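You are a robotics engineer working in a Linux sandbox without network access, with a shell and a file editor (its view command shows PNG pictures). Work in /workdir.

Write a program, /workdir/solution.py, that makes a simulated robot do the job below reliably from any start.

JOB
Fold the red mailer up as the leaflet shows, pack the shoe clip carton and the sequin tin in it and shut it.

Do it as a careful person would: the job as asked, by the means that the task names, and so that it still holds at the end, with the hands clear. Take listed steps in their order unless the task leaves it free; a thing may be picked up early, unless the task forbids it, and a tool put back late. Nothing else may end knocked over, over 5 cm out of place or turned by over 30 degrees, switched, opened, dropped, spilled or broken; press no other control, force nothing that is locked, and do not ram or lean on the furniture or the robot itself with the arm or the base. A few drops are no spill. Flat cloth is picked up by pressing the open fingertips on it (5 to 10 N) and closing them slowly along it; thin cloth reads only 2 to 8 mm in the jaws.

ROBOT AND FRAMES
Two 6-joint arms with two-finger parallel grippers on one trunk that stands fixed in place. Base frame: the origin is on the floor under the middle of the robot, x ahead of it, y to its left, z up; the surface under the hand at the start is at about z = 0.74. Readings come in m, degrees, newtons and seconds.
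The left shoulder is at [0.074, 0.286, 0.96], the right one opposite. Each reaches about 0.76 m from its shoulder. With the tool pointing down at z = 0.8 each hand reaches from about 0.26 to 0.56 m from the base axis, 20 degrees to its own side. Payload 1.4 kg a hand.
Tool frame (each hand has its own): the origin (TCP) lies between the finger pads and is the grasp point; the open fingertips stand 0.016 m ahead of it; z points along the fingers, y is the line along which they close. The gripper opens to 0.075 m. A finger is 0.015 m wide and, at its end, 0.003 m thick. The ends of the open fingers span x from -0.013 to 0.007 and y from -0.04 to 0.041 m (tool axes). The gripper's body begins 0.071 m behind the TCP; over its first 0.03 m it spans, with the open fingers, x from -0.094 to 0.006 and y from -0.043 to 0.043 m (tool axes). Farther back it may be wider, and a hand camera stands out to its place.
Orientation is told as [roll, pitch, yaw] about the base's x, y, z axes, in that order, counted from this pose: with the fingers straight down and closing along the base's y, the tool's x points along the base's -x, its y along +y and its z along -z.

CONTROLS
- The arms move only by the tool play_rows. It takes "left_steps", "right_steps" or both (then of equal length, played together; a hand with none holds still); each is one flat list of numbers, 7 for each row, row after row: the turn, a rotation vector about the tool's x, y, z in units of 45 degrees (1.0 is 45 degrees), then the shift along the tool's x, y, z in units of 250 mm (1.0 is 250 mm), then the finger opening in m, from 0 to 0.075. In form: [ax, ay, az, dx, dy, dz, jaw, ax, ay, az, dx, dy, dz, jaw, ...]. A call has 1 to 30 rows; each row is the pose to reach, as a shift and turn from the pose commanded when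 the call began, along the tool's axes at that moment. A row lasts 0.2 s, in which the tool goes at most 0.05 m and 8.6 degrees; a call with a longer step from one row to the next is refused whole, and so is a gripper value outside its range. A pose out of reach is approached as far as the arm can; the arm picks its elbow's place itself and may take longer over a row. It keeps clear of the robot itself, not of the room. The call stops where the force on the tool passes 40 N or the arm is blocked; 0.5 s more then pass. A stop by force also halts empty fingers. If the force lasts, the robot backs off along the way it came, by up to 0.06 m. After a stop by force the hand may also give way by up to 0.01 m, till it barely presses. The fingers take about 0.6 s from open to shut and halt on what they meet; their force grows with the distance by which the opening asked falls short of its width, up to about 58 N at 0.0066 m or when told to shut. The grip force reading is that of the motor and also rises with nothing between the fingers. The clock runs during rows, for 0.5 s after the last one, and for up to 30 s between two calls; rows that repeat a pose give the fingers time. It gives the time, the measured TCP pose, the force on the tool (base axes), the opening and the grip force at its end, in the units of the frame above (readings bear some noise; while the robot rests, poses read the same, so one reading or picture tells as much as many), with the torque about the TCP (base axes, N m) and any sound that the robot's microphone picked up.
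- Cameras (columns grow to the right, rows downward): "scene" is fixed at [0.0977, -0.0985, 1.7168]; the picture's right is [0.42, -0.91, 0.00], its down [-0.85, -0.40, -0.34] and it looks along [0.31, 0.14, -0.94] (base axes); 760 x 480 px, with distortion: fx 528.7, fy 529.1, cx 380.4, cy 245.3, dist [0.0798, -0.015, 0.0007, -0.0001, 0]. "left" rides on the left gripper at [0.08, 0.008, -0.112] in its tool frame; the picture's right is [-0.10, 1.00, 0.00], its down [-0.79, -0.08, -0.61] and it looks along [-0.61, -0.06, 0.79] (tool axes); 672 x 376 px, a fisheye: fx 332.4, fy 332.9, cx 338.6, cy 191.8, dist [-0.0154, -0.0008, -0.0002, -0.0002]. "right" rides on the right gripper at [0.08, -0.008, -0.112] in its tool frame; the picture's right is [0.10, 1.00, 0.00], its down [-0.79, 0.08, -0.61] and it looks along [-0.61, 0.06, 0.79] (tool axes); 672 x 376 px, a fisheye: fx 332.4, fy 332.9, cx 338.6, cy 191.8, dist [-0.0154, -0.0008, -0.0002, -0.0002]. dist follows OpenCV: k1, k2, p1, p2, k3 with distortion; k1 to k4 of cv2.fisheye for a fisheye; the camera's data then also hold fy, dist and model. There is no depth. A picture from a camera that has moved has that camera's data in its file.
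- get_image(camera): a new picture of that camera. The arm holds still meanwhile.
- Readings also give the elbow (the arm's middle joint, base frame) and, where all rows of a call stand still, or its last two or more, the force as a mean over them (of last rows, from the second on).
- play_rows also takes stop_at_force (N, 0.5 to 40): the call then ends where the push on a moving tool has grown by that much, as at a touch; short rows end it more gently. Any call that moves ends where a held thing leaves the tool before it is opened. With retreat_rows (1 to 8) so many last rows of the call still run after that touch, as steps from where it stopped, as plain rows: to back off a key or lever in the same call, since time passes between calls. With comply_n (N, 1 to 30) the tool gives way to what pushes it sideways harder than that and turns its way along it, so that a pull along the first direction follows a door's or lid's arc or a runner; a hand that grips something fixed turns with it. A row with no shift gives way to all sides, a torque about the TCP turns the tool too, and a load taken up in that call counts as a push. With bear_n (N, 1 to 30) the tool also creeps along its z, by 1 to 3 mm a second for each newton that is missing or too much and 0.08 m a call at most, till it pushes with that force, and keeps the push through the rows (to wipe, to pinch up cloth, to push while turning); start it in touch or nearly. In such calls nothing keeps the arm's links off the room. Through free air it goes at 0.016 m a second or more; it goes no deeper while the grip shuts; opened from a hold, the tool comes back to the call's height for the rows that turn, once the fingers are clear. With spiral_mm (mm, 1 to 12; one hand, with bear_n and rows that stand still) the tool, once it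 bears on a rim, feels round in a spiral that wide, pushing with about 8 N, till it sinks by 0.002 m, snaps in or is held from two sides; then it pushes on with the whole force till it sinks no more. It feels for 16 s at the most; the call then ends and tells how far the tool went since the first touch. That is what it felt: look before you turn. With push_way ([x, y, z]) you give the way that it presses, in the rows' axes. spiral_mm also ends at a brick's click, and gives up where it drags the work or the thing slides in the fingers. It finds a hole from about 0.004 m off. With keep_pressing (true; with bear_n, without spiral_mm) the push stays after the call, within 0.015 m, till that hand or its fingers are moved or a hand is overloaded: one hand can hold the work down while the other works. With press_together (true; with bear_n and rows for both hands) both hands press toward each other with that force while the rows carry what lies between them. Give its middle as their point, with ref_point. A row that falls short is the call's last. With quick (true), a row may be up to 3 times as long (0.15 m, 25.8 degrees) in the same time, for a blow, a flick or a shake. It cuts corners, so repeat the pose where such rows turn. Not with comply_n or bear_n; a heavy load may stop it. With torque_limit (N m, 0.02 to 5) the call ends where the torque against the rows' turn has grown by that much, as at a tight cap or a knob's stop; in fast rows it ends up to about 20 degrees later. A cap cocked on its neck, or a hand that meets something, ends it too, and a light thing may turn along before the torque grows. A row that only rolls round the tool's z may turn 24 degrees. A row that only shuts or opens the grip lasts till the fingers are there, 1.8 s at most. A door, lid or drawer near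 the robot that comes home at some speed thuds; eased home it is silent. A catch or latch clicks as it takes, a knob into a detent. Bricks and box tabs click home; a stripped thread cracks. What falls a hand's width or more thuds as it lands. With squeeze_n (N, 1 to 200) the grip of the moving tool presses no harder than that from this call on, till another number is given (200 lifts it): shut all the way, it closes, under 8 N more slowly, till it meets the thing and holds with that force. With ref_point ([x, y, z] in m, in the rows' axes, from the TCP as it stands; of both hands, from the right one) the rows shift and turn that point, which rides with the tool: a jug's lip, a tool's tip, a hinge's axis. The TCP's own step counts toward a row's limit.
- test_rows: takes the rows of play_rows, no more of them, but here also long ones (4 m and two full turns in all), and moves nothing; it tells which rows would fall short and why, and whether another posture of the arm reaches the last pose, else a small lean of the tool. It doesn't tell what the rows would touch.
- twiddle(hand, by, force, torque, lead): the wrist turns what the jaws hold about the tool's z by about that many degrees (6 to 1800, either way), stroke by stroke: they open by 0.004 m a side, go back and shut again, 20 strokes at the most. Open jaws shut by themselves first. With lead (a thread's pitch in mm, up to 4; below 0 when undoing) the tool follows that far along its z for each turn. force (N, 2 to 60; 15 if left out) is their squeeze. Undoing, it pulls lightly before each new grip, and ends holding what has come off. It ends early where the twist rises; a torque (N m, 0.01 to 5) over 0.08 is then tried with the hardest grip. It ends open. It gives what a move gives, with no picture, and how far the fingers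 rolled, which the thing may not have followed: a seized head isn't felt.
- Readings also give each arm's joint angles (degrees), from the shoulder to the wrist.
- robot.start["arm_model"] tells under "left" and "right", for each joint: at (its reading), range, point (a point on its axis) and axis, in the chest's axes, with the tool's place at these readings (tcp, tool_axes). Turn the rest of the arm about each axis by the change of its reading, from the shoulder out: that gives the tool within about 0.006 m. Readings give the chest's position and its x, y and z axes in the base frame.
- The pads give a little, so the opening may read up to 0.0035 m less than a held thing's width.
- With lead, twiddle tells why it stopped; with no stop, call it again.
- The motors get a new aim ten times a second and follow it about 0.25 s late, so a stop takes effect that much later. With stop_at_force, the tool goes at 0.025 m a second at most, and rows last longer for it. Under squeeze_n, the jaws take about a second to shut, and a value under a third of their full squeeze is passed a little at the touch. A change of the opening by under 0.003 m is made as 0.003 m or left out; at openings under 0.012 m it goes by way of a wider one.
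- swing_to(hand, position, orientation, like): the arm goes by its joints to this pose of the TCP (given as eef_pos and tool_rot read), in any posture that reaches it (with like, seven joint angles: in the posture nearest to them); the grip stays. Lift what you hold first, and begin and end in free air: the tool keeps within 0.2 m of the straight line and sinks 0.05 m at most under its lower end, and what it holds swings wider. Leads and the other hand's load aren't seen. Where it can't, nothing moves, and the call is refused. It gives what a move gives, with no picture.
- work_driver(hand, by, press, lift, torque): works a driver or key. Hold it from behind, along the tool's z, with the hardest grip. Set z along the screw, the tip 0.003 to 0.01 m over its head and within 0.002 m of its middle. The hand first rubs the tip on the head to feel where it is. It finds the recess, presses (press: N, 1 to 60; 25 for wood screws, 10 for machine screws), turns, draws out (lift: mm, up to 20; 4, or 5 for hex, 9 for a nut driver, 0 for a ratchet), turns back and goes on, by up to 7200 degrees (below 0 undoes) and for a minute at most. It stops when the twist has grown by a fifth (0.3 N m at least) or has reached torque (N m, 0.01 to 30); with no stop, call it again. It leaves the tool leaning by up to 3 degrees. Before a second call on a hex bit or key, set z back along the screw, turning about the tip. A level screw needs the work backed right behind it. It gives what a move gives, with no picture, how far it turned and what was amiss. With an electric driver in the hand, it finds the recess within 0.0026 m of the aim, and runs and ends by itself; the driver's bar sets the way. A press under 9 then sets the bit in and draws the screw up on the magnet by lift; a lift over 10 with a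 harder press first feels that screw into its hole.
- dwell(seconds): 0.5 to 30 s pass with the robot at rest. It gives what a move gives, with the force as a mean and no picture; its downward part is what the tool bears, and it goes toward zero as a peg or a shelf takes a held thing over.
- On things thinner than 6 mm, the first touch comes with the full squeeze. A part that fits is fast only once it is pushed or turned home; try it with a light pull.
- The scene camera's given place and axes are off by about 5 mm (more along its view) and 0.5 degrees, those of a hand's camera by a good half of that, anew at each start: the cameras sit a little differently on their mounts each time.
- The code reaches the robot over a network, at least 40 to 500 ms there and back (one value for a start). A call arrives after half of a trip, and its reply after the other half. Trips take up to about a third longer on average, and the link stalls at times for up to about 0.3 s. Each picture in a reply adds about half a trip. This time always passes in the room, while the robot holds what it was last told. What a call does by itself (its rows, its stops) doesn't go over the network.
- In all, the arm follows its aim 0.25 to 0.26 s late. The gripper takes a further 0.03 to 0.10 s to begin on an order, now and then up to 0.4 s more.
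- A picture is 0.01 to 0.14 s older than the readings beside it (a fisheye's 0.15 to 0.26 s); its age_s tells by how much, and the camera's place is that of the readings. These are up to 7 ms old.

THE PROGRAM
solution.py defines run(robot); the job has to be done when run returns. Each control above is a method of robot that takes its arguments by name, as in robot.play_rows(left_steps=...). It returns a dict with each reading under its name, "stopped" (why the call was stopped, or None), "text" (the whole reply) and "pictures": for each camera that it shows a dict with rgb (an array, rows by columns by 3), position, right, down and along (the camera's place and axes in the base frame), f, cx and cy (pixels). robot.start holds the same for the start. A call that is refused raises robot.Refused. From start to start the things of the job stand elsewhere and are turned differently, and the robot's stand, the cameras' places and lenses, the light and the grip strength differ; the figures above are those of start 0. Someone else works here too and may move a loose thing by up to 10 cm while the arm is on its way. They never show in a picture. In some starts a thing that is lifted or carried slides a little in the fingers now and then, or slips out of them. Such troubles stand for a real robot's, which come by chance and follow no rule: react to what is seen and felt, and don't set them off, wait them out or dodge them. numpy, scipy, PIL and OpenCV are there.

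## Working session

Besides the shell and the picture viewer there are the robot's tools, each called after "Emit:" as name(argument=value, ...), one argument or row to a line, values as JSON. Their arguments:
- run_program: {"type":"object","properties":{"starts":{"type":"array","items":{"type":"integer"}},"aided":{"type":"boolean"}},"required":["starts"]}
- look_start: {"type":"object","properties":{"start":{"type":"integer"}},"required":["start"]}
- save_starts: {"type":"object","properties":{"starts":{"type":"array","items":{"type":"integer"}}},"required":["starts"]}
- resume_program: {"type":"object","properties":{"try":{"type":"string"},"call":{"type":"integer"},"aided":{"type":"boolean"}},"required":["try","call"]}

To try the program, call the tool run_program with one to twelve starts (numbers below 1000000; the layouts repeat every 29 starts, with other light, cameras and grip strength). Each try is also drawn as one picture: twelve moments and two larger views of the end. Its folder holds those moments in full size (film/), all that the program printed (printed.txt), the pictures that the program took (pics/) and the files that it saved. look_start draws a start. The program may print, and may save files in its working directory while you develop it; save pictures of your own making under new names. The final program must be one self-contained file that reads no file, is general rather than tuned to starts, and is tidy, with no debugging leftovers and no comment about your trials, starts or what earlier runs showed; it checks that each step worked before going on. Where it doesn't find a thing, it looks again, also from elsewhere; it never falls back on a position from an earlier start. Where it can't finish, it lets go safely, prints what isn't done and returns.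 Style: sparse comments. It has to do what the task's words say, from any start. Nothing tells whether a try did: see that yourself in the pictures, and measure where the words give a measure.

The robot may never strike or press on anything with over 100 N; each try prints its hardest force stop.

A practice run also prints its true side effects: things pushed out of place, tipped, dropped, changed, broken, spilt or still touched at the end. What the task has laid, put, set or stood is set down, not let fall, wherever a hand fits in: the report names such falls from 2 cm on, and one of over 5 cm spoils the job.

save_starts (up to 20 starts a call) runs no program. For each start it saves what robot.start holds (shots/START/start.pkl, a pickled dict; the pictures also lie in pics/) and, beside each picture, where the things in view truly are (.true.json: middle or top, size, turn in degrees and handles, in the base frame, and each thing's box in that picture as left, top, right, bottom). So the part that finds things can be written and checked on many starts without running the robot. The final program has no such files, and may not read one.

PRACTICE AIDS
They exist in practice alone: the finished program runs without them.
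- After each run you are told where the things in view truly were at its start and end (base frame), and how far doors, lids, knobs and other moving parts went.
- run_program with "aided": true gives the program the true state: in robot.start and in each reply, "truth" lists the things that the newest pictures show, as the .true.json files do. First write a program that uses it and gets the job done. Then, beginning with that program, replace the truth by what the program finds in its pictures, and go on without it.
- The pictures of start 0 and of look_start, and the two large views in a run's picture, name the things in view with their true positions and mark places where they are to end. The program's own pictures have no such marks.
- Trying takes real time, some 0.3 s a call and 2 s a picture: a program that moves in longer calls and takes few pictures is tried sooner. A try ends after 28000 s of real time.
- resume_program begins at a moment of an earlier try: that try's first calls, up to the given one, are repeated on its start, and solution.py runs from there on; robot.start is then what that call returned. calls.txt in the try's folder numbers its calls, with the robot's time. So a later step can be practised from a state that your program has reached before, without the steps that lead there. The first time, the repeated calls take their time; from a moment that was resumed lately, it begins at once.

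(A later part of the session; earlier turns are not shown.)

```bash
cd /workdir && cat src/d_fold.py
```

```text
class Folder(Hands):
    """From the flat blank to the open box."""

    def __init__(self, robot):
        super().__init__(robot)
        self.locked = set()

    def survey(self):
        """Find the flat blank."""
        belief = self.belief
        for arm in self.arms:
            self.anchor(arm)
        for x, y, back in VANTAGES:
            self.go({arm: [self.fixed(arm, vec(x, y, 200), hand(0, back, 5), OPEN)] for arm in self.arms}, 36, hold=2)
            views = [self.shoot(arm) for arm in (None, *self.arms)]
            found = [belief.search([view], reach=100) for view in views]
            areas = [view.overlap(unfold(x[:3], x[3:])) for view, x in zip(views, found)]
            if max(areas) > 35e3:
                belief.reset(belief.PLACE, found[np.argmax(areas)][:3], [15, 15, 4])
                return
        raise Failed('the mailer is nowhere to be seen')

    def calibrate(self, *poses):
        """Learn the arms' and cameras' errors from pictures of the flat blank."""
        belief = self.belief
        x, y = np.clip(belief.place[:2], [360, -90], [440, 90])
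        for u, v, height, yaw, lean, toward in poses:
            paths = {}
            for arm in self.arms:
                w = self.fixed(arm, vec(x + u, y * arm.side + v, height), stance(yaw, lean, toward), OPEN)
                paths[arm] = [To(w.p + 10 * Z, w.R, OPEN), To(w.p, step=5)]
            self.go(paths, hold=2)
            for arm in self.arms:
                self.learn(arm)
            for view in [self.shoot(arm) for arm in self.arms]:
                belief.absorb(view)
        belief.absorb(self.shoot(None))

    def near(self, goal, by):
        return np.abs((self.belief.place - goal) * [1, 1, 3]).max() < by

    def drag(self, goal):
        """Slide the blank to another place under two fingertips."""
        def touch(arm, place):
            p = vec(place[0], place[1] * arm.side, 3) + rot(Z, place[2] * arm.side) @ (118 * Y)
            return self.fixed(arm, p, hand(-20, np.interp(p[0], [270, 380, 500], [-18, 6, 18]), 16), 0)

        def shape(arm, t):
            w, way = touch(arm, start + (goal - start) * t / length), touch(arm, goal).p - touch(arm, start).p
            return To(w.p, w.R, 0, 2.4 * way / max(np.linalg.norm(way), 10) - 6 * Z), np.eye(3), {}

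        for arm in self.arms:
            w = touch(arm, self.belief.place)
            self.travel(arm, To(w.p + 45 * Z, w.R, 0), hold=1)
        self.look(*self.arms)
        start = self.belief.place.copy()
        length = np.linalg.norm((goal - start) * [1, 1, 2])
        self.go({arm: [To(w.p + 9 * Z, w.R, step=10), To(w.p, step=4), To(load=-6 * Z)]
                 for arm in self.arms for w in [touch(arm, start)]}, hold=1)
        stops = [*np.linspace(0, length, int(length // 35) + 2), length, length]
        self.sweep({arm: partial(shape, arm) for arm in self.arms}, stops, limit=vec(2.5, 2.5, 0))
        self.go({arm: self.lift_off(arm, 40) for arm in self.arms})
        self.belief.reset(self.belief.PLACE, goal, [6, 6, 3])

    def prise_front(self, arm):
        self.prise(arm, (-51.5, 40), -X, 58.5, hand(-90))
        self.expect(arm, {'front': 16})

    def lift_front(self, holder):
        """Get a finger under the front wall's edge and push the wall up."""
        pusher, R = self.other(holder), hand(-92, 23, 46)

        def shape(t):
            r, over = keyed(t, (66, 58.5, 13), (92, 44, 0))
            moment, skew = keyed(t, (14, 340, 35), (36, 300, 25), (70, 280, 8), (90, 280, -10), (108, 280, -20))
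            moment *= np.clip((t - rest) / 22, 0, 1)
            T = rot(Y, t)
            edge = vec(-51.5, 55, CARD / 2) + T @ [-r, 0, -CARD / 2]
            tip = edge + min(over, (edge[2] - 11) / -R[2, 2]) * R[:, 2]
            return To(tip + 25 * R[:, 1], R, 50, moment / r * T @ [sin(skew) / cos(skew), 0, 1]), T, {'front': t}

        self.hold(holder, 12, 15, hand(-30, -16, 38), 0, 20)
        rest = self.angle(pusher, 'front')
        w, = unloaded(shape, rest)
        self.travel(pusher, To(w.p + [0, 10, 45], R, OPEN), hold=2)
        self.look(pusher)
        self.go({pusher: [To(w.p + [-11, 0, 22], jaw=50), To(w.p + [-10, 0, 0], step=5)]})
        self.settle(pusher)
        self.sweep({pusher: shape}, beyond(rest, 25, 38, 55, 72, 90, 110), limit=1.5)
        self.go({pusher: unloaded(shape, 100, 80, 55)}, 12)
        self.expect(holder, {'front': 62})
        self.go({pusher: [behind(self.aim(pusher), 50)], holder: self.lift_off(holder)})

    def prise_wing(self, arm):
        self.prise(arm, (170, 77.2), Y, 49.3, hand(0, 34, 0))
        self.expect(arm, {'left wing': 16})

    def lift_back(self, lifter):
        """Get a finger under the wing and raise the back wall by the lid."""
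        holder, rest = self.other(lifter), self.angle(lifter, 'back')

        def shape(t):
            r, v, sweep, toe, jaw, moment = keyed(
                t, (0, 114, 92, -17, -21, 75, 340), (12, 111, 78, -12, -22, 75, 340), (30, 106, 60, -2, -23, 75, 340),
                (45, 104, 58, 8, -19, 70, 320), (70, 104, 58, 20, -6, 50, 270), (90, 104, 58, 24, 4, 40, 270))
            T = rot(Y, -t)
            R = aimed(slant(T, sweep, toe), -rot(Y, -min(t, 21 + 0.7 * t))[:, 2])
            tip = np.maximum(vec(51.5, v, CARD / 2) + T @ [r, 0, -CARD / 2], [-99, 0, 3])
            moment *= np.clip((t - rest) / 12, 0, 1)
            return To(tip - jaw / 2 * R[:, 1], R, jaw, moment / r * T[:, 2]), T, {'back': t}

        def beside(t):
            w, = unloaded(shape, t)
            return To(w.p - (1.3 * t + 62) * w.R[:, 2] * [1, 1, min(t / 20, 1)], w.R, w.jaw)

        self.hold(holder, -3, 45, hand(-92, 2, 24), 0, 20)
        start = max(rest - 12, 0)
        w = beside(start)
        self.travel(lifter, To(w.p + 25 * Z, w.R, w.jaw))
        self.go({lifter: [To(w.p + 5 * Z)]}, 8)
        self.settle(lifter)
        self.go({lifter: [w, *unloaded(shape, start)]}, 8)
        self.sweep({lifter: shape}, beyond(start, 15, 35, 55, 78), limit=1.5)
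        self.wait(2)
        self.expect(holder, {'back': 38})
        self.go({lifter: unloaded(shape, 70, 55, 42, 30) + [beside(30)]}, 16)
        self.go({holder: self.lift_off(holder)})

    def bend(self, wall, arm):
        """Take a wall by its ear and bend it well over. The hand bears straight down, so nothing slides."""
        name, (ahead, end) = 'left %s ear' % wall, (1, 142) if wall == 'back' else (-1, 150)
        rest, ear = self.angle(arm, wall), self.angle(arm, name)

        def shape(t, moment=0, push=9, toe=None):
            toe = np.interp(t, [40, 55, 90, 120, 140, 150], [24, 14, 0, -8, -18, -26]) if toe is None else toe
            T = rot(Y, -ahead * t) @ rot(X, toe)
            tip = vec(51.5 * ahead, 85, CARD / 2) + T @ [28 * ahead, 26, 0]
            couple = np.cross(vec(51.5 * ahead, 70, 0) - tip, -push * Z) - ahead * moment * Y
            return To(tip, T @ rot(Y, 90 * ahead) @ hand(-90, 0, 54), load=np.r_[-push * Z, couple])

        w, at = shape(rest), shape(rest, toe=ear).p
        self.travel(arm, behind(To(at, w.R, 40), 55))
        self.go({arm: [To(at)]}, 10, hold=1)
        self.settle(arm, within=2)
        self.demand(1 < self.shut(arm, 50) < 6, 'the ear is not between the fingers')
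        self.go({arm: [w]}, 6)
        for angles in np.linspace(rest + 8, 100, 6), np.linspace(108, end, 5):
            self.go({arm: [shape(t, np.interp(t, [rest, rest + 25, 130, 142], [0, 290, 290, 400])) for t in angles]}, 8)
        self.wait(3)
        self.go({arm: [shape(t, (t - end + 62) * 3.5) for t in np.linspace(end - 10, end - 60, 6)]}, 12)
        self.expect(arm, {wall: end - 64, name: 0, **({'left wing': 1} if wall == 'back' else {})})
        self.release(arm)

    def grip_front(self, arm):
        lean = max(90 - self.angle(arm, 'front'), 0)
        at = vec(-51.5 - 46 * sin(lean), 38, 46)
        self.travel(arm, To(at + 34 * Z, hand(-90, lean, 54), 45))
        self.go({arm: [To(at)]}, 12, hold=1)
        self.settle(arm)
        self.demand(self.shut(arm, 25) < 6, 'the front wall is not between the fingers')

    def carry(self, arm, goal):
        """Slide the mailer to another place by the wall in the hand."""
        w = self.aim(arm)
        self.belief.reset(self.belief.PLACE, goal, [4, 4, 2])
        self.go({arm: [To(w.p + Z, w.R, load=0 * Z)]}, 8, hold=1)
        self.go({arm: [To(w.p, load=-3 * Z)]}, 8, hold=1)

    def release(self, arm, jaw=35):
        self.go({arm: [To(load=0 * Z), To(jaw=jaw), To(), To(), behind(self.aim(arm), 45)]}, 15)

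    def shift(self, goal, arm):
        self.grip_front(arm)
        self.carry(arm, goal)
        self.release(arm)

    def ear(self, arm, wall):
        name, ahead = 'left %s ear' % wall, 1 if wall == 'back' else -1
        upright, rest = self.angle(arm, wall), self.angle(arm, name)
        ends = min(upright + 6, 88)
        stances = {'back': [(0, 0, 0, 57), (25, -10, 26, 56), (45, -40, 40, 48), (65, -72, 38, 48), (90, -82, 30, 48)],
                   'front': [(0, -90, 11, 43), (90, -90, 6, 47), (145, -90, -8, 48)]}[wall]

        def shape(t, farther=0):
            # A push near the bottom edge turns the ear and leaves its wall standing.
            lean, height = keyed(t, (0, upright, 67), (50, ends, 70), (100, upright, 72), (146, upright - 3, 70))
            moment = np.interp(t - rest, [0, 15, 35, 80], [0, 60, 80, 80])
            return against(name, (height * ahead, 120 + farther), hand(*keyed(t, *stances)),
                           {wall: lean, name: t}, moment)

        w, T, _ = shape(rest)
        w = To(w.p - 8 * T[:, 2], w.R, 0)
        self.travel(arm, behind(w, 35))
        self.go({arm: [w]}, 10)
        self.sweep({arm: shape}, beyond(rest, 30, 60, 90, 120, 146), limit=1)
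        self.wait(2)
        back = unloaded(lambda t: shape(t, 3), 135, 120, 100, 78)
        self.expect(arm, {name: 80})
        self.go({arm: back + [To(back[-1].p + 20 * Y), behind(To(back[-1].p + 20 * Y, back[-1].R), 20)]}, 14)

    def ears(self, arm):
        holder = self.other(arm)
        self.grip_front(holder)
        self.carry(holder, BOX_PLACE)
        for wall in 'back', 'front':
            if self.angle(arm, 'left %s ear' % wall) < EAR_IN:
                self.park(arm)
                self.look(arm, doubtful=['back'])
                self.ear(arm, wall)
        self.park(arm)
        self.release(holder)

    def prise_side(self, arm):
        self.prise(arm, (-28, 147.3), Y, 64.1, hand(0, 18, 0))
        self.expect(arm, {'left inner': 17})

    def steady(self, arm):
        """Hold the mailer down by its back ear. Returns the waypoints that then set the back wall upright."""
        def shape(t, ear=90):
            T = rot(Y, 90 - t)
            at = vec(51.5, 85, CARD / 2) + T @ [-28 * sin(ear), 28 * cos(ear), 32]
            moment = np.interp(t, [rest, 88], [0, 130])
            return To(at, T @ hand(0, 42, 0), load=np.r_[-8 * Z, (8 * (51.5 - at[0]) - moment) * Y])

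        rest = min(self.angle(arm, 'back'), 87)
        w = shape(rest, self.angle(arm, 'left back ear'))
        self.travel(arm, behind(To(w.p, w.R, 36), 45))
        self.go({arm: [To(w.p)]}, 12, hold=1)
        self.demand(1 < self.shut(arm, 35) < 12, 'the ear is not between the fingers')
        self.go({arm: [To(load=-4 * Z), shape(rest) if arm.width < 6 else To(load=-7 * Z)]}, 8)
        return [shape(t) for t in np.linspace(rest, 88, 4)[1:]] if arm.width < 6 else [To()]

    def flap(self, outer, top, inner, reach):
        """A point on the outside of the inner wall, the wall's axes (normal last) and the angles."""
        angles = {'left outer': outer, 'left top': top, 'left inner': inner}
        return *outside('left inner', (-18, 154.1 + reach), angles), angles

    def raise_side(self, arm):
        rest = [self.angle(arm, 'left ' + name) for name in ('outer', 'top', 'inner')]

        def shape(t):
            bend = np.interp(t, [0, 30], [0, 11])
            tip, T, angles = self.flap(rest[0] + t, rest[1] + bend, rest[2] + bend, 38)
            R = hand(0, 0, np.interp(t, [0, 40, 80], [69, 62, 52]))
            return To(tip - 25 * R[:, 1], R, 50, np.interp(t, [0, 30], [0, 2]) * T[:, 2]), T, angles

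        self.hold(self.other(arm), -6, 34, hand(-90, 10, 14), 0, 14)
        R = hand(0, 0, 69)
        self.travel(arm, To(vec(-18, 222, 25) - 25 * R[:, 1], R, 50))
        self.go({arm: [To(vec(-18, 222, 8) - 25 * R[:, 1])]}, 6)
        self.settle(arm)
        self.go({arm: [To(vec(-18, 220, 3.3) - 25 * R[:, 1]), To(vec(-18, 192, 3.8) - 25 * R[:, 1])]}, 6)
        self.sweep({arm: shape}, [0, 15, 35, 60, 80], limit=1)
        back = unloaded(shape, 65, 50, 35, 20)
        self.expect(arm, {'left outer': 35, 'left top': rest[1] + 2, 'left inner': rest[2] + 2}, 6)
        self.go({arm: back + [behind(back[-1], 35)]}, 16)
        self.go({self.other(arm): self.lift_off(self.other(arm), 30)})

    def stand_side(self, arm):
        """Where the flap is bent over already, the outer finger stands the wall up and the other passes over the flap."""
        rest = self.angle(arm, 'left outer')

        def shape(t):
            outer, out, jaw = keyed(t, (20, 20, 69, OPEN), (45, 45, 53, OPEN), (65, 65, 38, OPEN), (90, 90, 38, 68),
                                    (115, 90, 34, 50))
            angles, R = {'left outer': outer}, hand(0, 22, out)
            tip, T = outside('left outer', (-14, 138), angles)
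            return To(tip - jaw / 2 * R[:, 1], R, jaw, np.interp(t - rest, [0, 40], [0, 3.8]) * T[:, 2]), T, angles

        w, T, _ = shape(rest)
        w = To(w.p - 8 * T[:, 2], w.R, OPEN)
        self.travel(arm, behind(w, 40))
        self.go({arm: [w]}, 10)
        self.sweep({arm: shape}, beyond(rest, 65, 90, 115), limit=1)

    def roll_side(self, arm, upright):
        rest = [self.angle(arm, 'left ' + name) for name in ('outer', 'top', 'inner')]
        bent = min(rest[1] + rest[2], 60)
        start = rest[0] + bent

        def shape(t):
            outer = np.interp(t, [start, start + 50, 115 + bent], [rest[0], rest[0] + 28, 90]) if t < 180 else 90
            fold = t - outer
            tip, T, angles = self.flap(outer, fold / 2, fold / 2, 37)
            out, back = keyed(t, (60, 52, 10), (130, 50, 18), (155, 30, 22), (180, 18, 24), (210, 4, 24), (240, 0, 24))
            R = hand(0, back, out)
            tip = tip + np.interp(t, [150, 220], [3, 0]) * R[:, 1] + 6 * sin(back) * max(0, -T[2, 2]) * Z
            jaw = np.clip((91 - tip[1]) / R[1, 1], 12, 50) if t > 180 else 50
            push = np.interp(t, [start, start + 50], [0, 2]) + np.interp(t - bent, [115, 145], [0, 2.5])
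            return To(tip + jaw / 2 * R[:, 1], R, jaw, push * T[:, 2] if t < 180 else -4 * Z), T, angles

        if bent < 60:
            w, T, _ = shape(start)
            self.travel(arm, To(w.p - 22 * T[:, 2], w.R, 50))
            self.sweep({arm: shape}, [start, start + 25] + [t for t in range(105, 186, 20) if t > start + 35], limit=1.5)
        else:
            self.stand_side(arm)
        self.sweep({arm: shape}, [185, 205], limit=0)
        self.go({self.other(arm): upright}, 8, hold=1)
        self.expect(arm, {'back': 88})
        self.sweep({arm: shape}, [205, 230, 260], limit=0)

    def pinch_side(self, arm):
        """Squeeze the double wall together and stroke the inner wall down, so that its tab drops into the slot."""
        self.go({arm: [To(jaw=30), To(), To(vec(-12, 81, 22), load=0 * Z)]}, 6, hold=1)
        self.demand(self.shut(arm, 30) < 12 or self.shut(arm, 50) < 12, 'the inner wall does not go home')
        self.go({arm: [To(), To(), To(load=-8 * Z), To(vec(-12, 83, 14), load=-20 * Z, step=3)]}, hold=3, squeeze_n=9)
        self.go({arm: [To(load=-3 * Z), To(jaw=14), To(), To(jaw=40, load=0 * Z), To(), behind(self.aim(arm), 62)]}, 15)
        self.expect(arm, {'left outer': 90, 'left top': 80, 'left inner': 99, 'left front ear': 90, 'left back ear': 90}, 1)

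    def click_side(self, arm):
        """Press on the top of the double wall until its tab clicks into the slot."""
        self.travel(arm, To(vec(-4, 82, 82), hand(-90, 12, 10), 0))
        self.go({arm: [To(vec(-4, 82, 70))]}, 6)
        self.settle(arm)
        self.go({arm: [To(vec(-4, 82, 62))]}, 4)
        for push in 6, 11, 15, 19, 23:
            self.go({arm: [To(load=-push * Z)]}, hold=2)
            if 'click' in self.heard:
                self.locked.add(arm)
                break
        self.go({arm: self.lift_off(arm, 30)})

    def lock_side(self, arm):
        holder = self.other(arm)
        upright = self.steady(holder)
        self.heard = ''
        if self.angle(arm, 'left outer') < 80:
            self.roll_side(arm, upright)
            self.pinch_side(arm)
            self.park(arm)
            self.look(arm, None, doubtful=['left top'])
        else:
            self.go({holder: upright}, 8, hold=1)
        if self.angle(arm, 'left outer') > 80:
            self.click_side(arm)
            self.park(arm)
        self.release(holder)
```

```bash
cd /workdir && cat src/e_pack.py src/f_run.py
```

```text
class Packer(Folder):
    """From the open box to the shut one."""

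    def __init__(self, robot):
        super().__init__(robot)
        self.carried = None

    def withdraw(self):
        """An item that is still in a hand is put back on the table first."""
        carried, self.carried = self.carried, None
        if carried and carried[0].width > 30:
            arm, name, lean = carried
            p, berth = self.aim(arm).p, self.grip_at(arm, self.berth(arm), 0, 0).p
            self.go({arm: [To(vec(*p[:2], 105)), To(vec(*berth[:2], 105))]}, 15)
            self.set_down(arm, name, lean)
        super().withdraw()

    def find(self, name, first=0):
        """Look for an item from one place after another."""
        for x, y, back in np.roll(VANTAGES, -first, 0):
            for arm in self.arms:
                self.travel(arm, self.fixed(arm, vec(x, y, 200), hand(0, back, 5), 0), hold=1)
            for cameras in self.arms, [None]:
                score, *spot = max(self.shoot(arm).spot(name, (430, 0), 560) for arm in cameras)
                if score > 0.33:
                    return vec(*spot)
        raise Failed('the %s is nowhere to be seen' % name)

    def grip_at(self, arm, spot, yaw, lean):
        return self.fixed(arm, vec(spot[0], spot[1] * arm.side, 4 + 5 * abs(sin(lean))), rot(Z, yaw) @ hand(0, lean), OPEN)

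    def ease(self, arm, w):
        """How comfortable a waypoint is for the arm."""
        w = self.world(arm, w)
        q, miss = arm.solve(w.p, w.R, HOME)
        margin = np.degrees(np.minimum(q - arm.limits[:, 0], arm.limits[:, 1] - q)).min()
        room = self.room(arm, [arm.solve(w.p + 25 * Z, w.R, q)[0]], [w.jaw])[0]
        return min(margin, 18) + min(np.degrees(q[2]), 70) + min(room, 15) + 8 * w.R[1, 0] * arm.side - 10 * miss

    def take(self, name, leans):
        """Grip an item and lift it a little."""
        for attempt in range(5):
            spot = self.spots.pop(name) if name in self.spots else self.find(name, attempt)
            arm = self.left if spot[1] > 0 else self.right
            yaws = (-70, -40, 0) if name == 'tin' else wrap(spot[2] * arm.side + vec(0, 180))
            yaw, lean = max(((yaw, lean) for yaw in yaws for lean in leans),
                            key=lambda way: self.ease(arm, self.grip_at(arm, spot, *way)) - abs(way[1] - leans[0]) / 4)
            w = self.grip_at(arm, spot, yaw, lean)
            self.travel(arm, To(w.p + 50 * Z, w.R, OPEN), hold=2)
            score, *seen = self.shoot(arm).spot(name, spot, 130)
            turn = 0 if name == 'tin' else wrap(2 * (seen[2] * arm.side - yaw)) / 2
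            if score > 0.33:
                self.spots[name] = vec(*seen)
                if np.linalg.norm(seen[:2] - spot[:2]) < 25 and abs(turn) < 13:
                    break
        else:
            raise Failed('the %s is not where it seemed to be' % name)
        w = self.grip_at(arm, seen, yaw + turn, lean)
        self.go({arm: [To(w.p + 24 * Z, w.R)]}, 10)
        self.settle(arm, within=2)
        self.go({arm: [w]}, 8, hold=1)
        self.settle(arm, within=2)
        del self.spots[name]
        self.demand(abs(self.shut(arm, 14) - WIDTHS[name]) < 5, 'the %s is not between the fingers' % name)
        self.carried = arm, name, lean
        self.go({arm: [To(w.p + 10 * Z, step=8), To(w.p + 22 * Z)]})
        return self.carried

    def berth(self, arm):
        """A place for an item beside the room that the folding takes."""
        poses = unfold(self.belief.place, self.belief.angles)
        edge = max((PANELS[name].outline @ R[1] * arm.side).max() + t[1] * arm.side for name, (R, t) in poses.items())
        return vec(410, max(385, edge + 62) * arm.side)

    def set_down(self, arm, name, lean):
        spot = self.berth(arm)
        w = self.grip_at(arm, spot, -40, lean)
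        self.go({arm: [To(w.p + 22 * Z, w.R)]}, 20)
        self.settle(arm, within=3)
        self.go({arm: [To(w.p + Z)]}, 8, hold=1)
        self.carried = None
        self.go({arm: [To(jaw=OPEN), To(), To(), To(w.p + 20 * Z, step=10), To(w.p + 50 * Z)]}, hold=1)
        score, *seen = self.shoot(arm).spot(name, spot, 130)
        self.demand(score > 0.33, 'the %s is not where it was set down' % name)
        self.spots[name] = vec(*seen)

    def set_aside(self, name):
        for _ in range(5):
            try:
                if name not in self.spots:
                    self.spots[name] = self.find(name)
                x, y, _ = self.spots[name]
                if abs(y) > 365 and abs(x - 410) < 40:
                    return
                self.set_down(*self.take(name, (0, 15, -15, 30, -30)))
            except Failed as failure:
                self.recover(failure)
        raise Failed('the %s cannot be set aside' % name)

    def put_in(self, arm, name, lean, floor):
        R = hand(-90, 13, lean)
        p = vec(10, 0, floor + 11 + 5 * abs(sin(lean)))
        self.go({arm: [To(vec(-5, 215, 40), R), To(vec(-10, 170, 100)), To(vec(-10, 0, 100))]}, 24)
        self.go({arm: [To(vec(2, 0, 76))]}, 10)
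        self.settle(arm)
        self.demand(arm.width > 30, 'the %s has slipped' % name)
        self.go({arm: [To(p)]}, 8, hold=1)
        self.settle(arm, within=2)
        self.carried = None
        self.go({arm: [To(jaw=arm.width + 9), To(), To(), To(p + [-4, 0, 30], step=8), To(vec(-8, 0, 105))]}, 15, hold=1)

    def inside(self, spot):
        return (np.abs(rot(Z, -self.belief.place[2])[:2, :2] @ (spot[:2] - self.belief.place[:2])) < [45, 72]).all()

    def pack(self, name, floor):
        for _ in range(4):
            try:
                arm, _, lean = self.take(name, (15, 0, 30))
                self.put_in(arm, name, lean, floor)
                score, *seen = self.shoot(arm).spot(name, self.belief.place, 100, floor)
                self.park(arm)
                if score > 0.2 and self.inside(vec(*seen)):
                    return
            except Failed as failure:
                self.recover(failure)
            self.inspect(self.left)
            self.spots[name] = self.find(name)
            if self.inside(self.spots[name]):
                del self.spots[name]
                return
        raise Failed('the %s does not get into the mailer' % name)

    def hold_front(self, arm, place):
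        """Have the other hand bring the box to a place and hold it down there."""
        holder = self.other(arm)
        self.grip_front(holder)
        self.carry(holder, place)
        self.go({holder: [To(load=-10 * Z)]})
        self.look(arm)

    def wing(self, arm):
        name = 'left wing'
        self.hold_front(arm, (417, 0, 0))
        rest, back, lid = (self.angle(arm, n) for n in (name, 'back', 'lid'))
        stances = (0, -90, 0, 62), (60, -90, 10, 62), (120, -90, 35, 58), (165, -90, 48, 41)

        def shape(t):
            moment = np.interp(t - rest, [0, 15, 35, 80], [0, 110, 160, 170])
            give = np.interp(t, [0, 30, 90, 160, 180], [0, 6, 2, -6, -8])
            return against(name, (162, 77.2 + 38), hand(*keyed(t, *stances)),
                           {'back': back, 'lid': lid + give, name: t}, moment)

        w, T, _ = shape(rest)
        w = To(w.p - 10 * T[:, 2], w.R, 0)
        self.travel(arm, behind(w, 35))
        self.go({arm: [w]}, 10)
        self.sweep({arm: shape}, beyond(rest, 30, 60, 90, 120, 145, 165, 180), limit=1.5)
        self.wait(2)
        back = unloaded(shape, 150, 130, 110, 88)
        self.expect(arm, {name: 93})
        self.go({arm: back + [To(back[-1].p + 20 * Y), behind(To(back[-1].p + 20 * Y, back[-1].R), 20)]}, 14)
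        self.park(arm)
        self.release(self.other(arm))

    def tuck(self, arm):
        """Take the tuck flap by its faces and turn it about its crease while the lid gives way backward."""
        self.hold_front(arm, (440, 0, 0))
        back, lid, rest = (self.angle(arm, name) for name in ('back', 'lid', 'tuck'))

        def shape(t):
            tuck, lean, on_tuck, on_lid = keyed(
                t, (0, rest, lid, 0, 0), (14, rest + 14, lid, 260, 0), (45, 45, -6, 270, 150), (70, 70, -16, 280, 250),
                (124, 124, -47, 280, 280), (160, 95, -22, 0, 0), (185, 72, -8, 0, 0), (200, 58, 6, -60, -150))
            angles = {'back': back, 'lid': lean, 'tuck': tuck}
            tip, T = outside('tuck', (234, 9), angles)
            push = (on_tuck + on_lid) / 100 * vec(cos(lean), 0, sin(lean))
            R = hand(-90, back + lean + tuck - 90, 38)
            return To(tip + CARD / 2 * T[:, 2], R, 0, np.r_[push, np.cross(T @ [-24, 0, 0], push) - on_tuck * Y]), T, angles

        w, = unloaded(shape, 0)
        self.travel(arm, To(w.p + 42 * Z + 20 * Y, w.R, 40))
        self.go({arm: [To(w.p)]}, 12, hold=1)
        self.settle(arm)
        self.demand(self.shut(arm, 45) < 6, 'the tuck flap is not between the fingers')
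        self.sweep({arm: shape}, [0, 20, 45, 70, 97, 124])
        self.wait(2)
        self.sweep({arm: shape}, [124, 185, 200], limit=0)
        self.expect(arm, {'tuck': 60, 'lid': -1}, 5)
        p = self.aim(arm).p
        self.go({arm: [To(jaw=30, load=0 * Z), To(), To(), To(p + [5, 25, 10]), To(p + [10, 100, 14])]}, 15)
        self.park(arm)
        self.carry(self.other(arm), CLOSING_PLACE)
        self.release(self.other(arm))

    def close(self, front):
        """One hand bends the tuck flap in from the front while the other brings the lid down from behind."""
        rear = self.other(front)
        lid, tuck = self.angle(front, 'lid'), self.angle(front, 'tuck')

        def angles(t):
            least, bent = keyed(t, (0, lid, tuck), (8, lid + 5, max(tuck + 10, 76)), (16, lid + 12, max(tuck + 15, 87)),
                                (32, 25, 99), (48, 42, 114), (64, 56, 118), (80, 67, 112))
            return {'back': 90, 'lid': max(least, lid + min(t, 8) / 2), 'tuck': bent}

        def on_tuck(t):
            reach, lean, moment = keyed(t, (0, 32, 18, 0), (8, 33, 18, 30), (16, 34, 20, 75), (32, 35, 24, 155),
                                        (48, 36, 28, 230), (64, 35, 31, 250), (80, 24, 32, 170))
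            return against('tuck', (210 + reach, 0), hand(-68, lean, 30), angles(t), moment)

        def on_lid(t):
            reach, lean, moment = keyed(t, (16, 48, -30, 0), (32, 39, -25, 50), (48, 32, -20, 170), (64, 32, -16, 230),
                                        (80, 32, -16, 250))
            return against('lid', (110.2 + reach, 0), hand(-20, lean, 45), angles(t), moment)

        behind_lid, = unloaded(on_lid, 16)
        self.travel(rear, To(behind_lid.p + [36, 10, 15], behind_lid.R, 0))
        w, T, _ = on_tuck(0)
        self.travel(front, To(w.p - 28 * T[:, 2], w.R, 0))
        self.go({front: [To(w.p - 10 * T[:, 2])], rear: [To(behind_lid.p + 22 * X)]}, 8)
        self.settle(front, rear, within=2)
        self.sweep({front: on_tuck}, [0, 0, 8, 16], limit=1.5)
        self.go({rear: [behind_lid]}, 8)
        self.sweep({front: on_tuck, rear: on_lid}, range(16, 81, 8), limit=2.5)
        self.expect(front, {'lid': 75, 'tuck': 100})
        p = self.aim(front).p
        self.go({front: [To(p + [-8, 0, 4], load=0 * Z), To(p + [-10, 8, 45], hand(-68, 24, 30)), To(vec(-32, 12, 112))]}, 8)
        self.go({front: [To(vec(-32, 12, 80), load=-2 * Z)]}, 8)
        self.go({rear: [To(load=0 * Z), To(self.aim(rear).p + [12, 5, 25])]}, 12)
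        self.go({front: [To(vec(-34, 12, 63), load=-4 * Z), To(load=-7 * Z), To(load=-10 * Z)]}, 6, hold=2)
        self.wait(2)
        self.expect(front, {'lid': 91, 'tuck': 88})
        self.go({front: self.lift_off(front, 50)})


class Job(Packer):
    def prepare(self):
        self.survey()
        self.calibrate((20, 130, 120, 0, 10, 90), (60, 120, 90, 30, 35, 110), (-20, 110, 60, -30, 45, 80),
                       (-40, 135, 70, -85, 5, 90))
        for name in WIDTHS:
            self.set_aside(name)
        self.inspect(self.left)
        self.bring(BLANK_PLACE, self.left)
        self.calibrate((40, 130, 50, -10, 25, 170), (50, 125, 80, 20, 35, 110), (-20, 115, 55, -45, 45, 80),
                       (-40, 135, 60, -85, 5, 90))
        self.park()

    def bring(self, place, arm):
        """Slide the mailer to a place, by the front wall once that stands."""
        step = partial(self.shift, place) if self.angle(arm, 'front') > 74 else lambda arm: self.drag(place)
        self.repeat(step, arm, lambda: self.near(place, 14), tries=4)

    def work(self, place, step, arm, done, doubtful, tries=3):
        """Repeat a step with the mailer at its place each time."""
        def placed(arm):
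            self.bring(place, self.other(arm))
            if not done():
                step(arm)

        self.repeat(placed, arm, done, doubtful, tries)

    def raise_walls(self):
        def until(place, step, arm, name, least, *others, tries=3):
            self.work(place, step, arm, lambda: self.angle(arm, name) > least, [name, *others], tries)

        left, right = self.arms
        until(BLANK_PLACE, self.prise_front, left, 'front', 8, tries=4)
        until(BLANK_PLACE, self.lift_front, left, 'front', 50)
        until(BLANK_PLACE, self.prise_wing, left, 'left wing', 8, tries=4)
        until(BLANK_PLACE, self.lift_back, left, 'back', 31, 'left wing')
        until(FRONT_PLACE, partial(self.bend, 'front'), right, 'front', 78, 'left front ear', 'right front ear')
        until(BACK_PLACE, partial(self.bend, 'back'), left, 'back', 66, 'left back ear', 'left wing')

    def turn_ears_in(self):
        names = 'left back ear', 'left front ear'
        for arm in self.arms:
            self.repeat(self.ears, arm, lambda: min(self.angle(arm, name) for name in names) > EAR_IN,
                        ['front', 'back', *names])

    def fold_sides(self):
        names = 'left outer', 'left top', 'left inner'
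        for arm, place in zip(self.arms, SIDE_PLACES):
            self.work(place, self.prise_side, arm, lambda: sum(self.angle(arm, name) for name in names) > 9, names[2:], 4)
            self.work(place, self.raise_side, arm, lambda: self.angle(arm, names[0]) > 22, names[::2])
            self.work(place, self.lock_side, arm, lambda: arm in self.locked, ['left top', 'back'], 4)

    def pack_items(self):
        self.bring(BOX_PLACE, self.right)
        self.pack('carton', CARD)
        self.inspect(self.left)
        self.pack('tin', CARD + 17)
        self.inspect(self.left)

    def bend_flaps(self):
        for arm in self.arms:
            self.repeat(self.wing, arm, lambda: self.angle(arm, 'left wing') > 78, ['lid', 'left wing'])
        self.repeat(self.tuck, self.left, lambda: self.angle(self.left, 'tuck') > 42, ['lid', 'tuck'])

    def shut_lid(self):
        self.bring(CLOSING_PLACE, self.right)
        self.repeat(self.close, self.right, lambda: self.angle(self.right, 'lid') > 84, ['lid'])

    def give_up(self):
        try:
            self.withdraw()
            self.park()
        except (Failed, self.robot.Refused) as failure:
            print('The hands stay where they are: %s.' % failure)

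    def stages(self):
        return [('laying the blank out', self.prepare), ('raising the front and back walls', self.raise_walls),
                ('turning the ears in', self.turn_ears_in), ('folding the side walls', self.fold_sides),
                ('packing the carton and the tin', self.pack_items), ('bending the wings and the tuck flap', self.bend_flaps),
                ('shutting the lid', self.shut_lid)]


def run(robot):
    job = Job(robot)
    stages = job.stages()
    try:
        while stages:
            stages[0][1]()
            del stages[0]
    except (Failed, robot.Refused) as failure:
        print('Stopped: %s. Not done: %s.' % (failure, '; '.join(name for name, _ in stages)))
        job.give_up()
    else:
        print('The mailer is folded, packed and shut.')
```

```bash
cd /workdir && cat w/d33.py w/dry.py; cat w/e51.py; cat mk
```

```text
exec(open('w/dry.py').read())
class V:
    def __init__(s,g): s.g=g
    def spot(s,name,c,*a): return (1,*s.g.items[name])
Dry.shoot=lambda g,arm: V(g)
Dry.shut=lambda g,a,s: (setattr(a,'jaw',0),setattr(a,'width',50 if s==14 else 2.5),a.width)[-1]
Dry.inspect=lambda g,a,d=(): g.park()
for d in (0,0,0),:
    print('==',d); g=Dry(BLANK_PLACE+d); g.items=dict(tin=vec(410,385,0),carton=vec(410,-385,40)); g.spots=dict(g.items); g.park(); g.raise_walls(); print('-- ears'); g.belief.angles[1]=70; g.turn_ears_in(); print('-- sides'); 
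    cs=g.click_side; g.click_side=lambda a:(cs(a),g.locked.add(a)); g.fold_sides(); print('-- pack'); g.inside=lambda s:True; g.pack_items(); print('-- flaps'); g.bend_flaps(); print('-- lid'); g.shut_lid()
exec(open('w/des.py').read().replace('def aimed','def aimed_'))
for f in('src/c_job.py','src/d_fold.py','src/e_pack.py','src/x_dev.py'): exec(open(f).read())
Top=Dev.__mro__[1]
class Dry(Top):
    def __init__(g,place,lim=8,err=(5,22),**A):
        g.arms=g.L,g.R=g.left,g.right=L,R; g.belief=Belief(g.arms); g.belief.place[:]=place; g.belief.angles[:]=ang(**A); g.lim=lim; g.c={}; g.heard=''; g.spots={}; g.locked=set(); g.carried=None
        for a in g.arms:
            a.errors=np.zeros(23); a.errors[[3,6]]=err; w=To(vec(390,270*a.side,860),stance(-10*a.side,30,90*a.side)); a.aim=w.p,w.R; a.q=a.inverse(w.p,w.R,Q0)[0]; a.lead=np.zeros(6); a.jaw=a.width=75; a.load=np.zeros(6); g.c[a]=caps(a,a.q,75)
    def look(g,*a,**k): pass
    def see(g,*a,**k): return True
    def learn(g,*a): pass
    def anchor(g,*a): pass
    def shut(g,a,s): a.jaw=a.width=0; return 2.5
    def route(g,a,goal,jaw):
        t=time.time(); r=super().route(a,goal,jaw); f=sys._getframe(2)
        if f.f_code.co_name=='hold': f=f.f_back
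        m=g.room(a,r[0],r[1]); print('  route %s:%d %s n%d t%.1f room %.0f..%.0f..%.0f'%(f.f_code.co_name,f.f_lineno,a.name[0],len(m),time.time()-t,m[0],m.min(),m[-1])) if time.time()-t>.8 or m.min()<5 else 0; return r
    def wait(g,*a): pass
    def settle(g,*a,**k): pass
    def demand(g,c,t):
        if not c and 'finger' not in t: print('DEMAND',t)
    def sweep(g,shapes,stops,*a,**k):
        for t in stops[1:]:
            for arm,shape in shapes.items(): g.expect(arm,shape(t)[2])
            g.check({arm:[(*g.full(arm,shape(t)[0]),)] for arm,shape in shapes.items()},'  sweep%d'%t,True)
    def full(g,a,w): w=g.world(a,w); return w.p,w.R,w.jaw,w.load
    def move(g,paths,step=30,hold=0,**k):
        f=sys._getframe(1)
        while f.f_code.co_name in('go','hold'): f=f.f_back
        if f.f_code.co_name=='travel':
            for a,p in paths.items():
                a.aim=p[-1].p,p[-1].R; a.q=a.solve(*a.aim,HOME)[0]; a.jaw=a.width=p[-1].jaw; g.c[a]=caps(a,a.q,a.jaw)
            return True
        g.check(g.sample(paths,15),'%s:%d'%(f.f_code.co_name,f.f_lineno)); return True
    def check(g,rows,tag,contact=False):
        W={a:{} for a in rows}; n=len(next(iter(rows.values())))
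        def worst(a,k,v,lim,extra=''):
            if v<lim and v<W[a].get(k,(1e9,))[0]: W[a][k]=(v,'%s%.0f%s'%(k,v,extra)+('@%s'%ii(g.aim(a).p) if n>1 else ''))
        for i in range(n):
            for a in rows:
                p,Rt,a.jaw,a.load=rows[a][i]; a.aim=p,Rt; a.width=a.jaw; q,m=a.solve(p,Rt,a.q)
                if m>1 and contact: q,m=a.solve(p,Rt,Q0)
                a.q=q; q2=q+a.torques(q,a.load)/STIFFNESS
                mar=np.degrees(np.minimum(np.minimum(q,q2)-a.limits[:,0],a.limits[:,1]-np.maximum(q,q2)))
                worst(a,'MISS',-m,-1); worst(a,'J',mar.min(),14,'(%d)'%(mar.argmin()+1)); worst(a,'body',body(a,q),12); worst(a,'defl',-np.degrees(np.abs(q2-q)).max(),-15)
                wr=a.forward(q)[3]; worst(a,'ext',np.linalg.norm(wr[2]-wr[1])+np.linalg.norm(wr[3]-wr[2])-np.linalg.norm(wr[3]-wr[1]),50)
                g.c[a]=caps(a,q,a.jaw)
            for a in rows:
                p,Rt=a.aim; c=cloud(p,Rt,a.jaw,a.side); gp=gap(g.c[a],g.c[g.other(a)]); worst(a,'gap',gp[0],25,gp[1])
                near_=(p-c)@Rt[:,2]<=22
                for k,v in touch(c[~near_],g.belief.place,g.belief.angles).items(): worst(a,ab(k) if k not in('base','table','lid') else k,v,g.lim)
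                P=a.balls(a.q,a.jaw,True); worst(a,'TUB',(np.max([P[:,2]-TABLE-92,400+P[:,1],490-P[:,0]],0)-BALLS[:,5]).min(),15); P=P[BALLS[:,0]>0]
                for k,(Rp,t) in unfold(g.belief.place,g.belief.angles).items():
                    pn=PANELS[k]; l=(P-t)@Rp; worst(a,'W-'+k[:7],(np.hypot((l@pn.normals.T-(pn.outline*pn.normals).sum(1)).max(1).clip(0),l[:,2])-BALLS[BALLS[:,0]>0,5]).min(),10)
                if not contact:
                    for k,v in touch(c[near_],g.belief.place,g.belief.angles).items():
                        if k not in('base','table'): worst(a,'tip-'+ab(k),v,3)
        for a in rows:
            if W[a]: print(tag,a.name[0],' '.join(v[1] for v in W[a].values()))
def why(g,a,w,n=4):
    w=g.world(a,w); q,m=a.solve(w.p,w.R,HOME); c=cloud(w.p,w.R,w.jaw,a.side)
    print('miss%.0f q%s room%.0f body%.0f'%(m,ii(np.degrees(q)),g.room(a,[q],[w.jaw])[0],body(a,q)),{ab(k) if k not in('base','table') else k:v for k,v in near(c,g.belief.place,g.belief.angles,25).items()},'gap%.0f%s'%gap(caps(a,q,w.jaw),g.c[g.other(a)]))
def run(robot):
    g=Dev(robot); g.play_stages()
cat src/a_core.py src/b_vis.py src/c_job.py src/d_fold.py src/e_pack.py src/x_dev.py $1 > solution.py
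shift
echo "STATES=[]" >> solution.py
while [ -n "$1" ]; do echo "STATES.append('$(base64 -w0 runs/$1/state_$2.pkl)')" >> solution.py; shift; shift; done
python -m py_compile solution.py
```

```bash
cd /workdir && time python w/d33.py 2>&1 | sed -n '/-- sides/,/-- pack/p' | head -80
```

```text
-- sides
prise:278 l tip-lo0@[-28 180 3]
prise:279 l tip-lo0 tip-lt0 tip-li0
prise:281 l tip-lo0@[-28 178 6] tip-lt0@[-28 178 6] tip-li3@[-28 178 6]
prise:281 l tip-lo1 tip-lt0
prise:281 l tip-lo1@[-28 177 16] tip-lt0@[-28 177 16] lfe0@[-28 174 23] fr7@[-28 174 23] lbe5@[-28 174 23]
prise:284 l fr0@[-33 165 35] lfe0@[-28 174 23] lbe5@[-28 174 23] tip-lo0@[-28 174 23] tip-lt1@[-28 174 23]
raise_side:249 r fr7@[-6 34 3]
raise_side:254 l table5@[-18 211 27]
  sweep80 l gap21fing/rackC
raise_side:258 l li3@[-18 142 99] tip-li0@[-18 142 99]
raise_side:259 r fr7@[-6 34 3]
steady:230 r lid6@[41 90 42] rw7@[41 90 42]
steady:232 r lid6@[41 90 42] rbe8@[41 90 42] rw7@[41 90 42] tip-rbe0@[41 90 42]
roll_side:301 r rbe7@[38 85 41] tip-rbe0@[38 85 41]
  sweep230 l gap17l4/l4 lfe1 lo2 lt4
  sweep260 l gap22l4/l4 lfe0 lo1 lt3 li4
pinch_side:307 l gap22l4/l4@[-18 82 25] lfe4@[-12 81 22] lo6@[-12 81 22] tip-lfe2@[-12 81 22] lt8@[-12 81 22]
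pinch_side:309 l gap23l4/l4@[-12 81 22] lfe0@[-12 81 22] lo0@[-12 81 22] lt0@[-12 81 22] li0@[-12 81 22] tip-lfe0@[-12 82 17] tip-lo0@[-12 81 22] tip-li0@[-12 81 22] lbe7@[-12 83 14] tip-lbe2@[-12 83 14]
pinch_side:310 l lfe0@[-12 83 14] lbe7@[-12 83 14] lo0@[-12 83 14] lt0@[-12 83 14] li0@[-12 83 14] tip-lfe0@[-12 83 14] tip-lbe1@[-12 83 14] tip-lo0@[-12 83 14] tip-li0@[-12 83 14] gap21l4/l4@[-22 83 37]
click_side:316 l gap17l4/l4
click_side:318 l gap14l4/l4 tip-lo0 tip-lt0 tip-li0
click_side:320 l gap14l4/l4 tip-lo0 tip-lt0 tip-li0
click_side:320 l gap13l4/l4 tip-lo0 tip-lt0 tip-li0
click_side:320 l gap13l4/l4 tip-lo0 tip-lt0 tip-li0
click_side:320 l gap13l4/l4 tip-lo0 tip-lt0 tip-li0
click_side:320 l gap13l4/l4 tip-lo0 tip-lt0 tip-li0
click_side:324 l gap14l4/l4@[-4 82 62] tip-lo0@[-4 82 62] tip-lt0@[-4 82 62] tip-li0@[-4 82 62]
release:172 r lid7@[25 85 34] rw7@[25 85 34] tip-rbe0@[25 85 34]
carry:168 l fr0@[-59 10 46] tip-fr0@[-59 10 46]
carry:169 l fr0 lt8 li7 tip-fr0
release:172 l fr0@[-59 38 46] lt8@[-59 38 46] li7@[-59 38 46] tip-fr0@[-59 38 46]
prise:278 r tip-ro0@[-28 180 3]
prise:279 r tip-ro0 tip-rt0 tip-ri0
prise:281 r tip-ro0@[-28 178 6] tip-rt0@[-28 178 6] tip-ri3@[-28 178 6]
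prise:281 r tip-ro1 tip-rt0
prise:281 r tip-ro1@[-28 177 16] tip-rt0@[-28 177 16] rfe0@[-28 174 23] fr7@[-28 174 23] rbe5@[-28 174 23]
prise:284 r fr0@[-33 165 35] rfe0@[-28 174 23] rbe1@[-28 174 23] tip-ro0@[-28 174 23] tip-rt1@[-28 174 23]
raise_side:249 l W-tuck7@[-6 34 3] fr7@[-6 34 3]
raise_side:254 r table5@[-18 211 27]
  sweep80 r gap24fing/rackC rw3
raise_side:258 r ri3@[-18 142 99] tip-ri0@[-18 142 99]
raise_side:259 l fr7@[-6 34 3] W-tuck7@[-6 34 3]
steady:230 l lid4@[25 85 35] lw4@[25 85 35]
steady:232 l lid4@[25 85 35] lo1@[25 85 35] lt0@[25 85 35] li0@[25 85 35] lw4@[25 85 35] tip-lbe0@[25 85 35] tip-lo0@[25 85 35] tip-lt1@[25 85 35] tip-li0@[25 85 35]
roll_side:301 l lid5@[25 85 35] lo1@[25 85 34] lt0@[25 85 35] li0@[25 85 34] lw5@[25 85 35] tip-lbe0@[25 85 35] tip-lo0@[25 85 35] tip-lt1@[25 85 34] tip-li0@[25 85 35] lbe8@[25 85 34]
  sweep230 r gap17l4/l4 rfe1 ro2 rt4
  sweep260 r gap23l4/l4 rfe0 ro1 rt3 ri4
pinch_side:307 r gap23l4/l4@[-18 82 25] rfe4@[-12 81 22] ro6@[-12 81 22] tip-rfe2@[-12 81 22] rt8@[-12 81 22]
pinch_side:309 r gap23l4/l4@[-12 81 22] rfe0@[-12 81 22] ro0@[-12 81 22] rt0@[-12 81 22] ri0@[-12 81 22] tip-rfe0@[-12 82 17] tip-ro0@[-12 81 22] tip-ri0@[-12 81 22] rbe7@[-12 83 14] tip-rbe2@[-12 83 14]
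pinch_side:310 r rfe0@[-12 83 14] rbe7@[-12 83 14] ro0@[-12 83 14] rt0@[-12 83 14] ri0@[-12 83 14] tip-rfe0@[-12 83 14] tip-rbe1@[-12 83 14] tip-ro0@[-12 83 14] tip-ri0@[-12 83 14] gap21l4/l4@[-22 83 37]
click_side:316 r gap15l4/l4
click_side:318 r gap13l4/l4 tip-ro0 tip-rt0 tip-ri0
click_side:320 r gap12l4/l4 tip-ro0 tip-rt0 tip-ri0
click_side:320 r gap12l4/l4 tip-ro0 tip-rt0 tip-ri0
click_side:320 r gap11l4/l4 tip-ro0 tip-rt0 tip-ri0
click_side:320 r gap11l4/l4 tip-ro0 tip-rt0 tip-ri0
click_side:320 r gap11l4/l4 tip-ro0 tip-rt0 tip-ri0
click_side:324 r gap12l4/l4@[-4 82 62] tip-ro0@[-4 82 62] tip-rt0@[-4 82 62] tip-ri0@[-4 82 62]
release:172 l lid7@[25 85 34] lbe8@[25 85 34] lo1@[25 85 34] lt0@[25 85 34] li0@[25 85 34] lw7@[25 85 34] tip-lbe0@[25 85 34] tip-lo0@[25 85 34] tip-lt1@[25 85 34] tip-li0@[25 85 34]
-- pack
real	0m12.946s
user	0m13.086s
sys	0m0.064s
```

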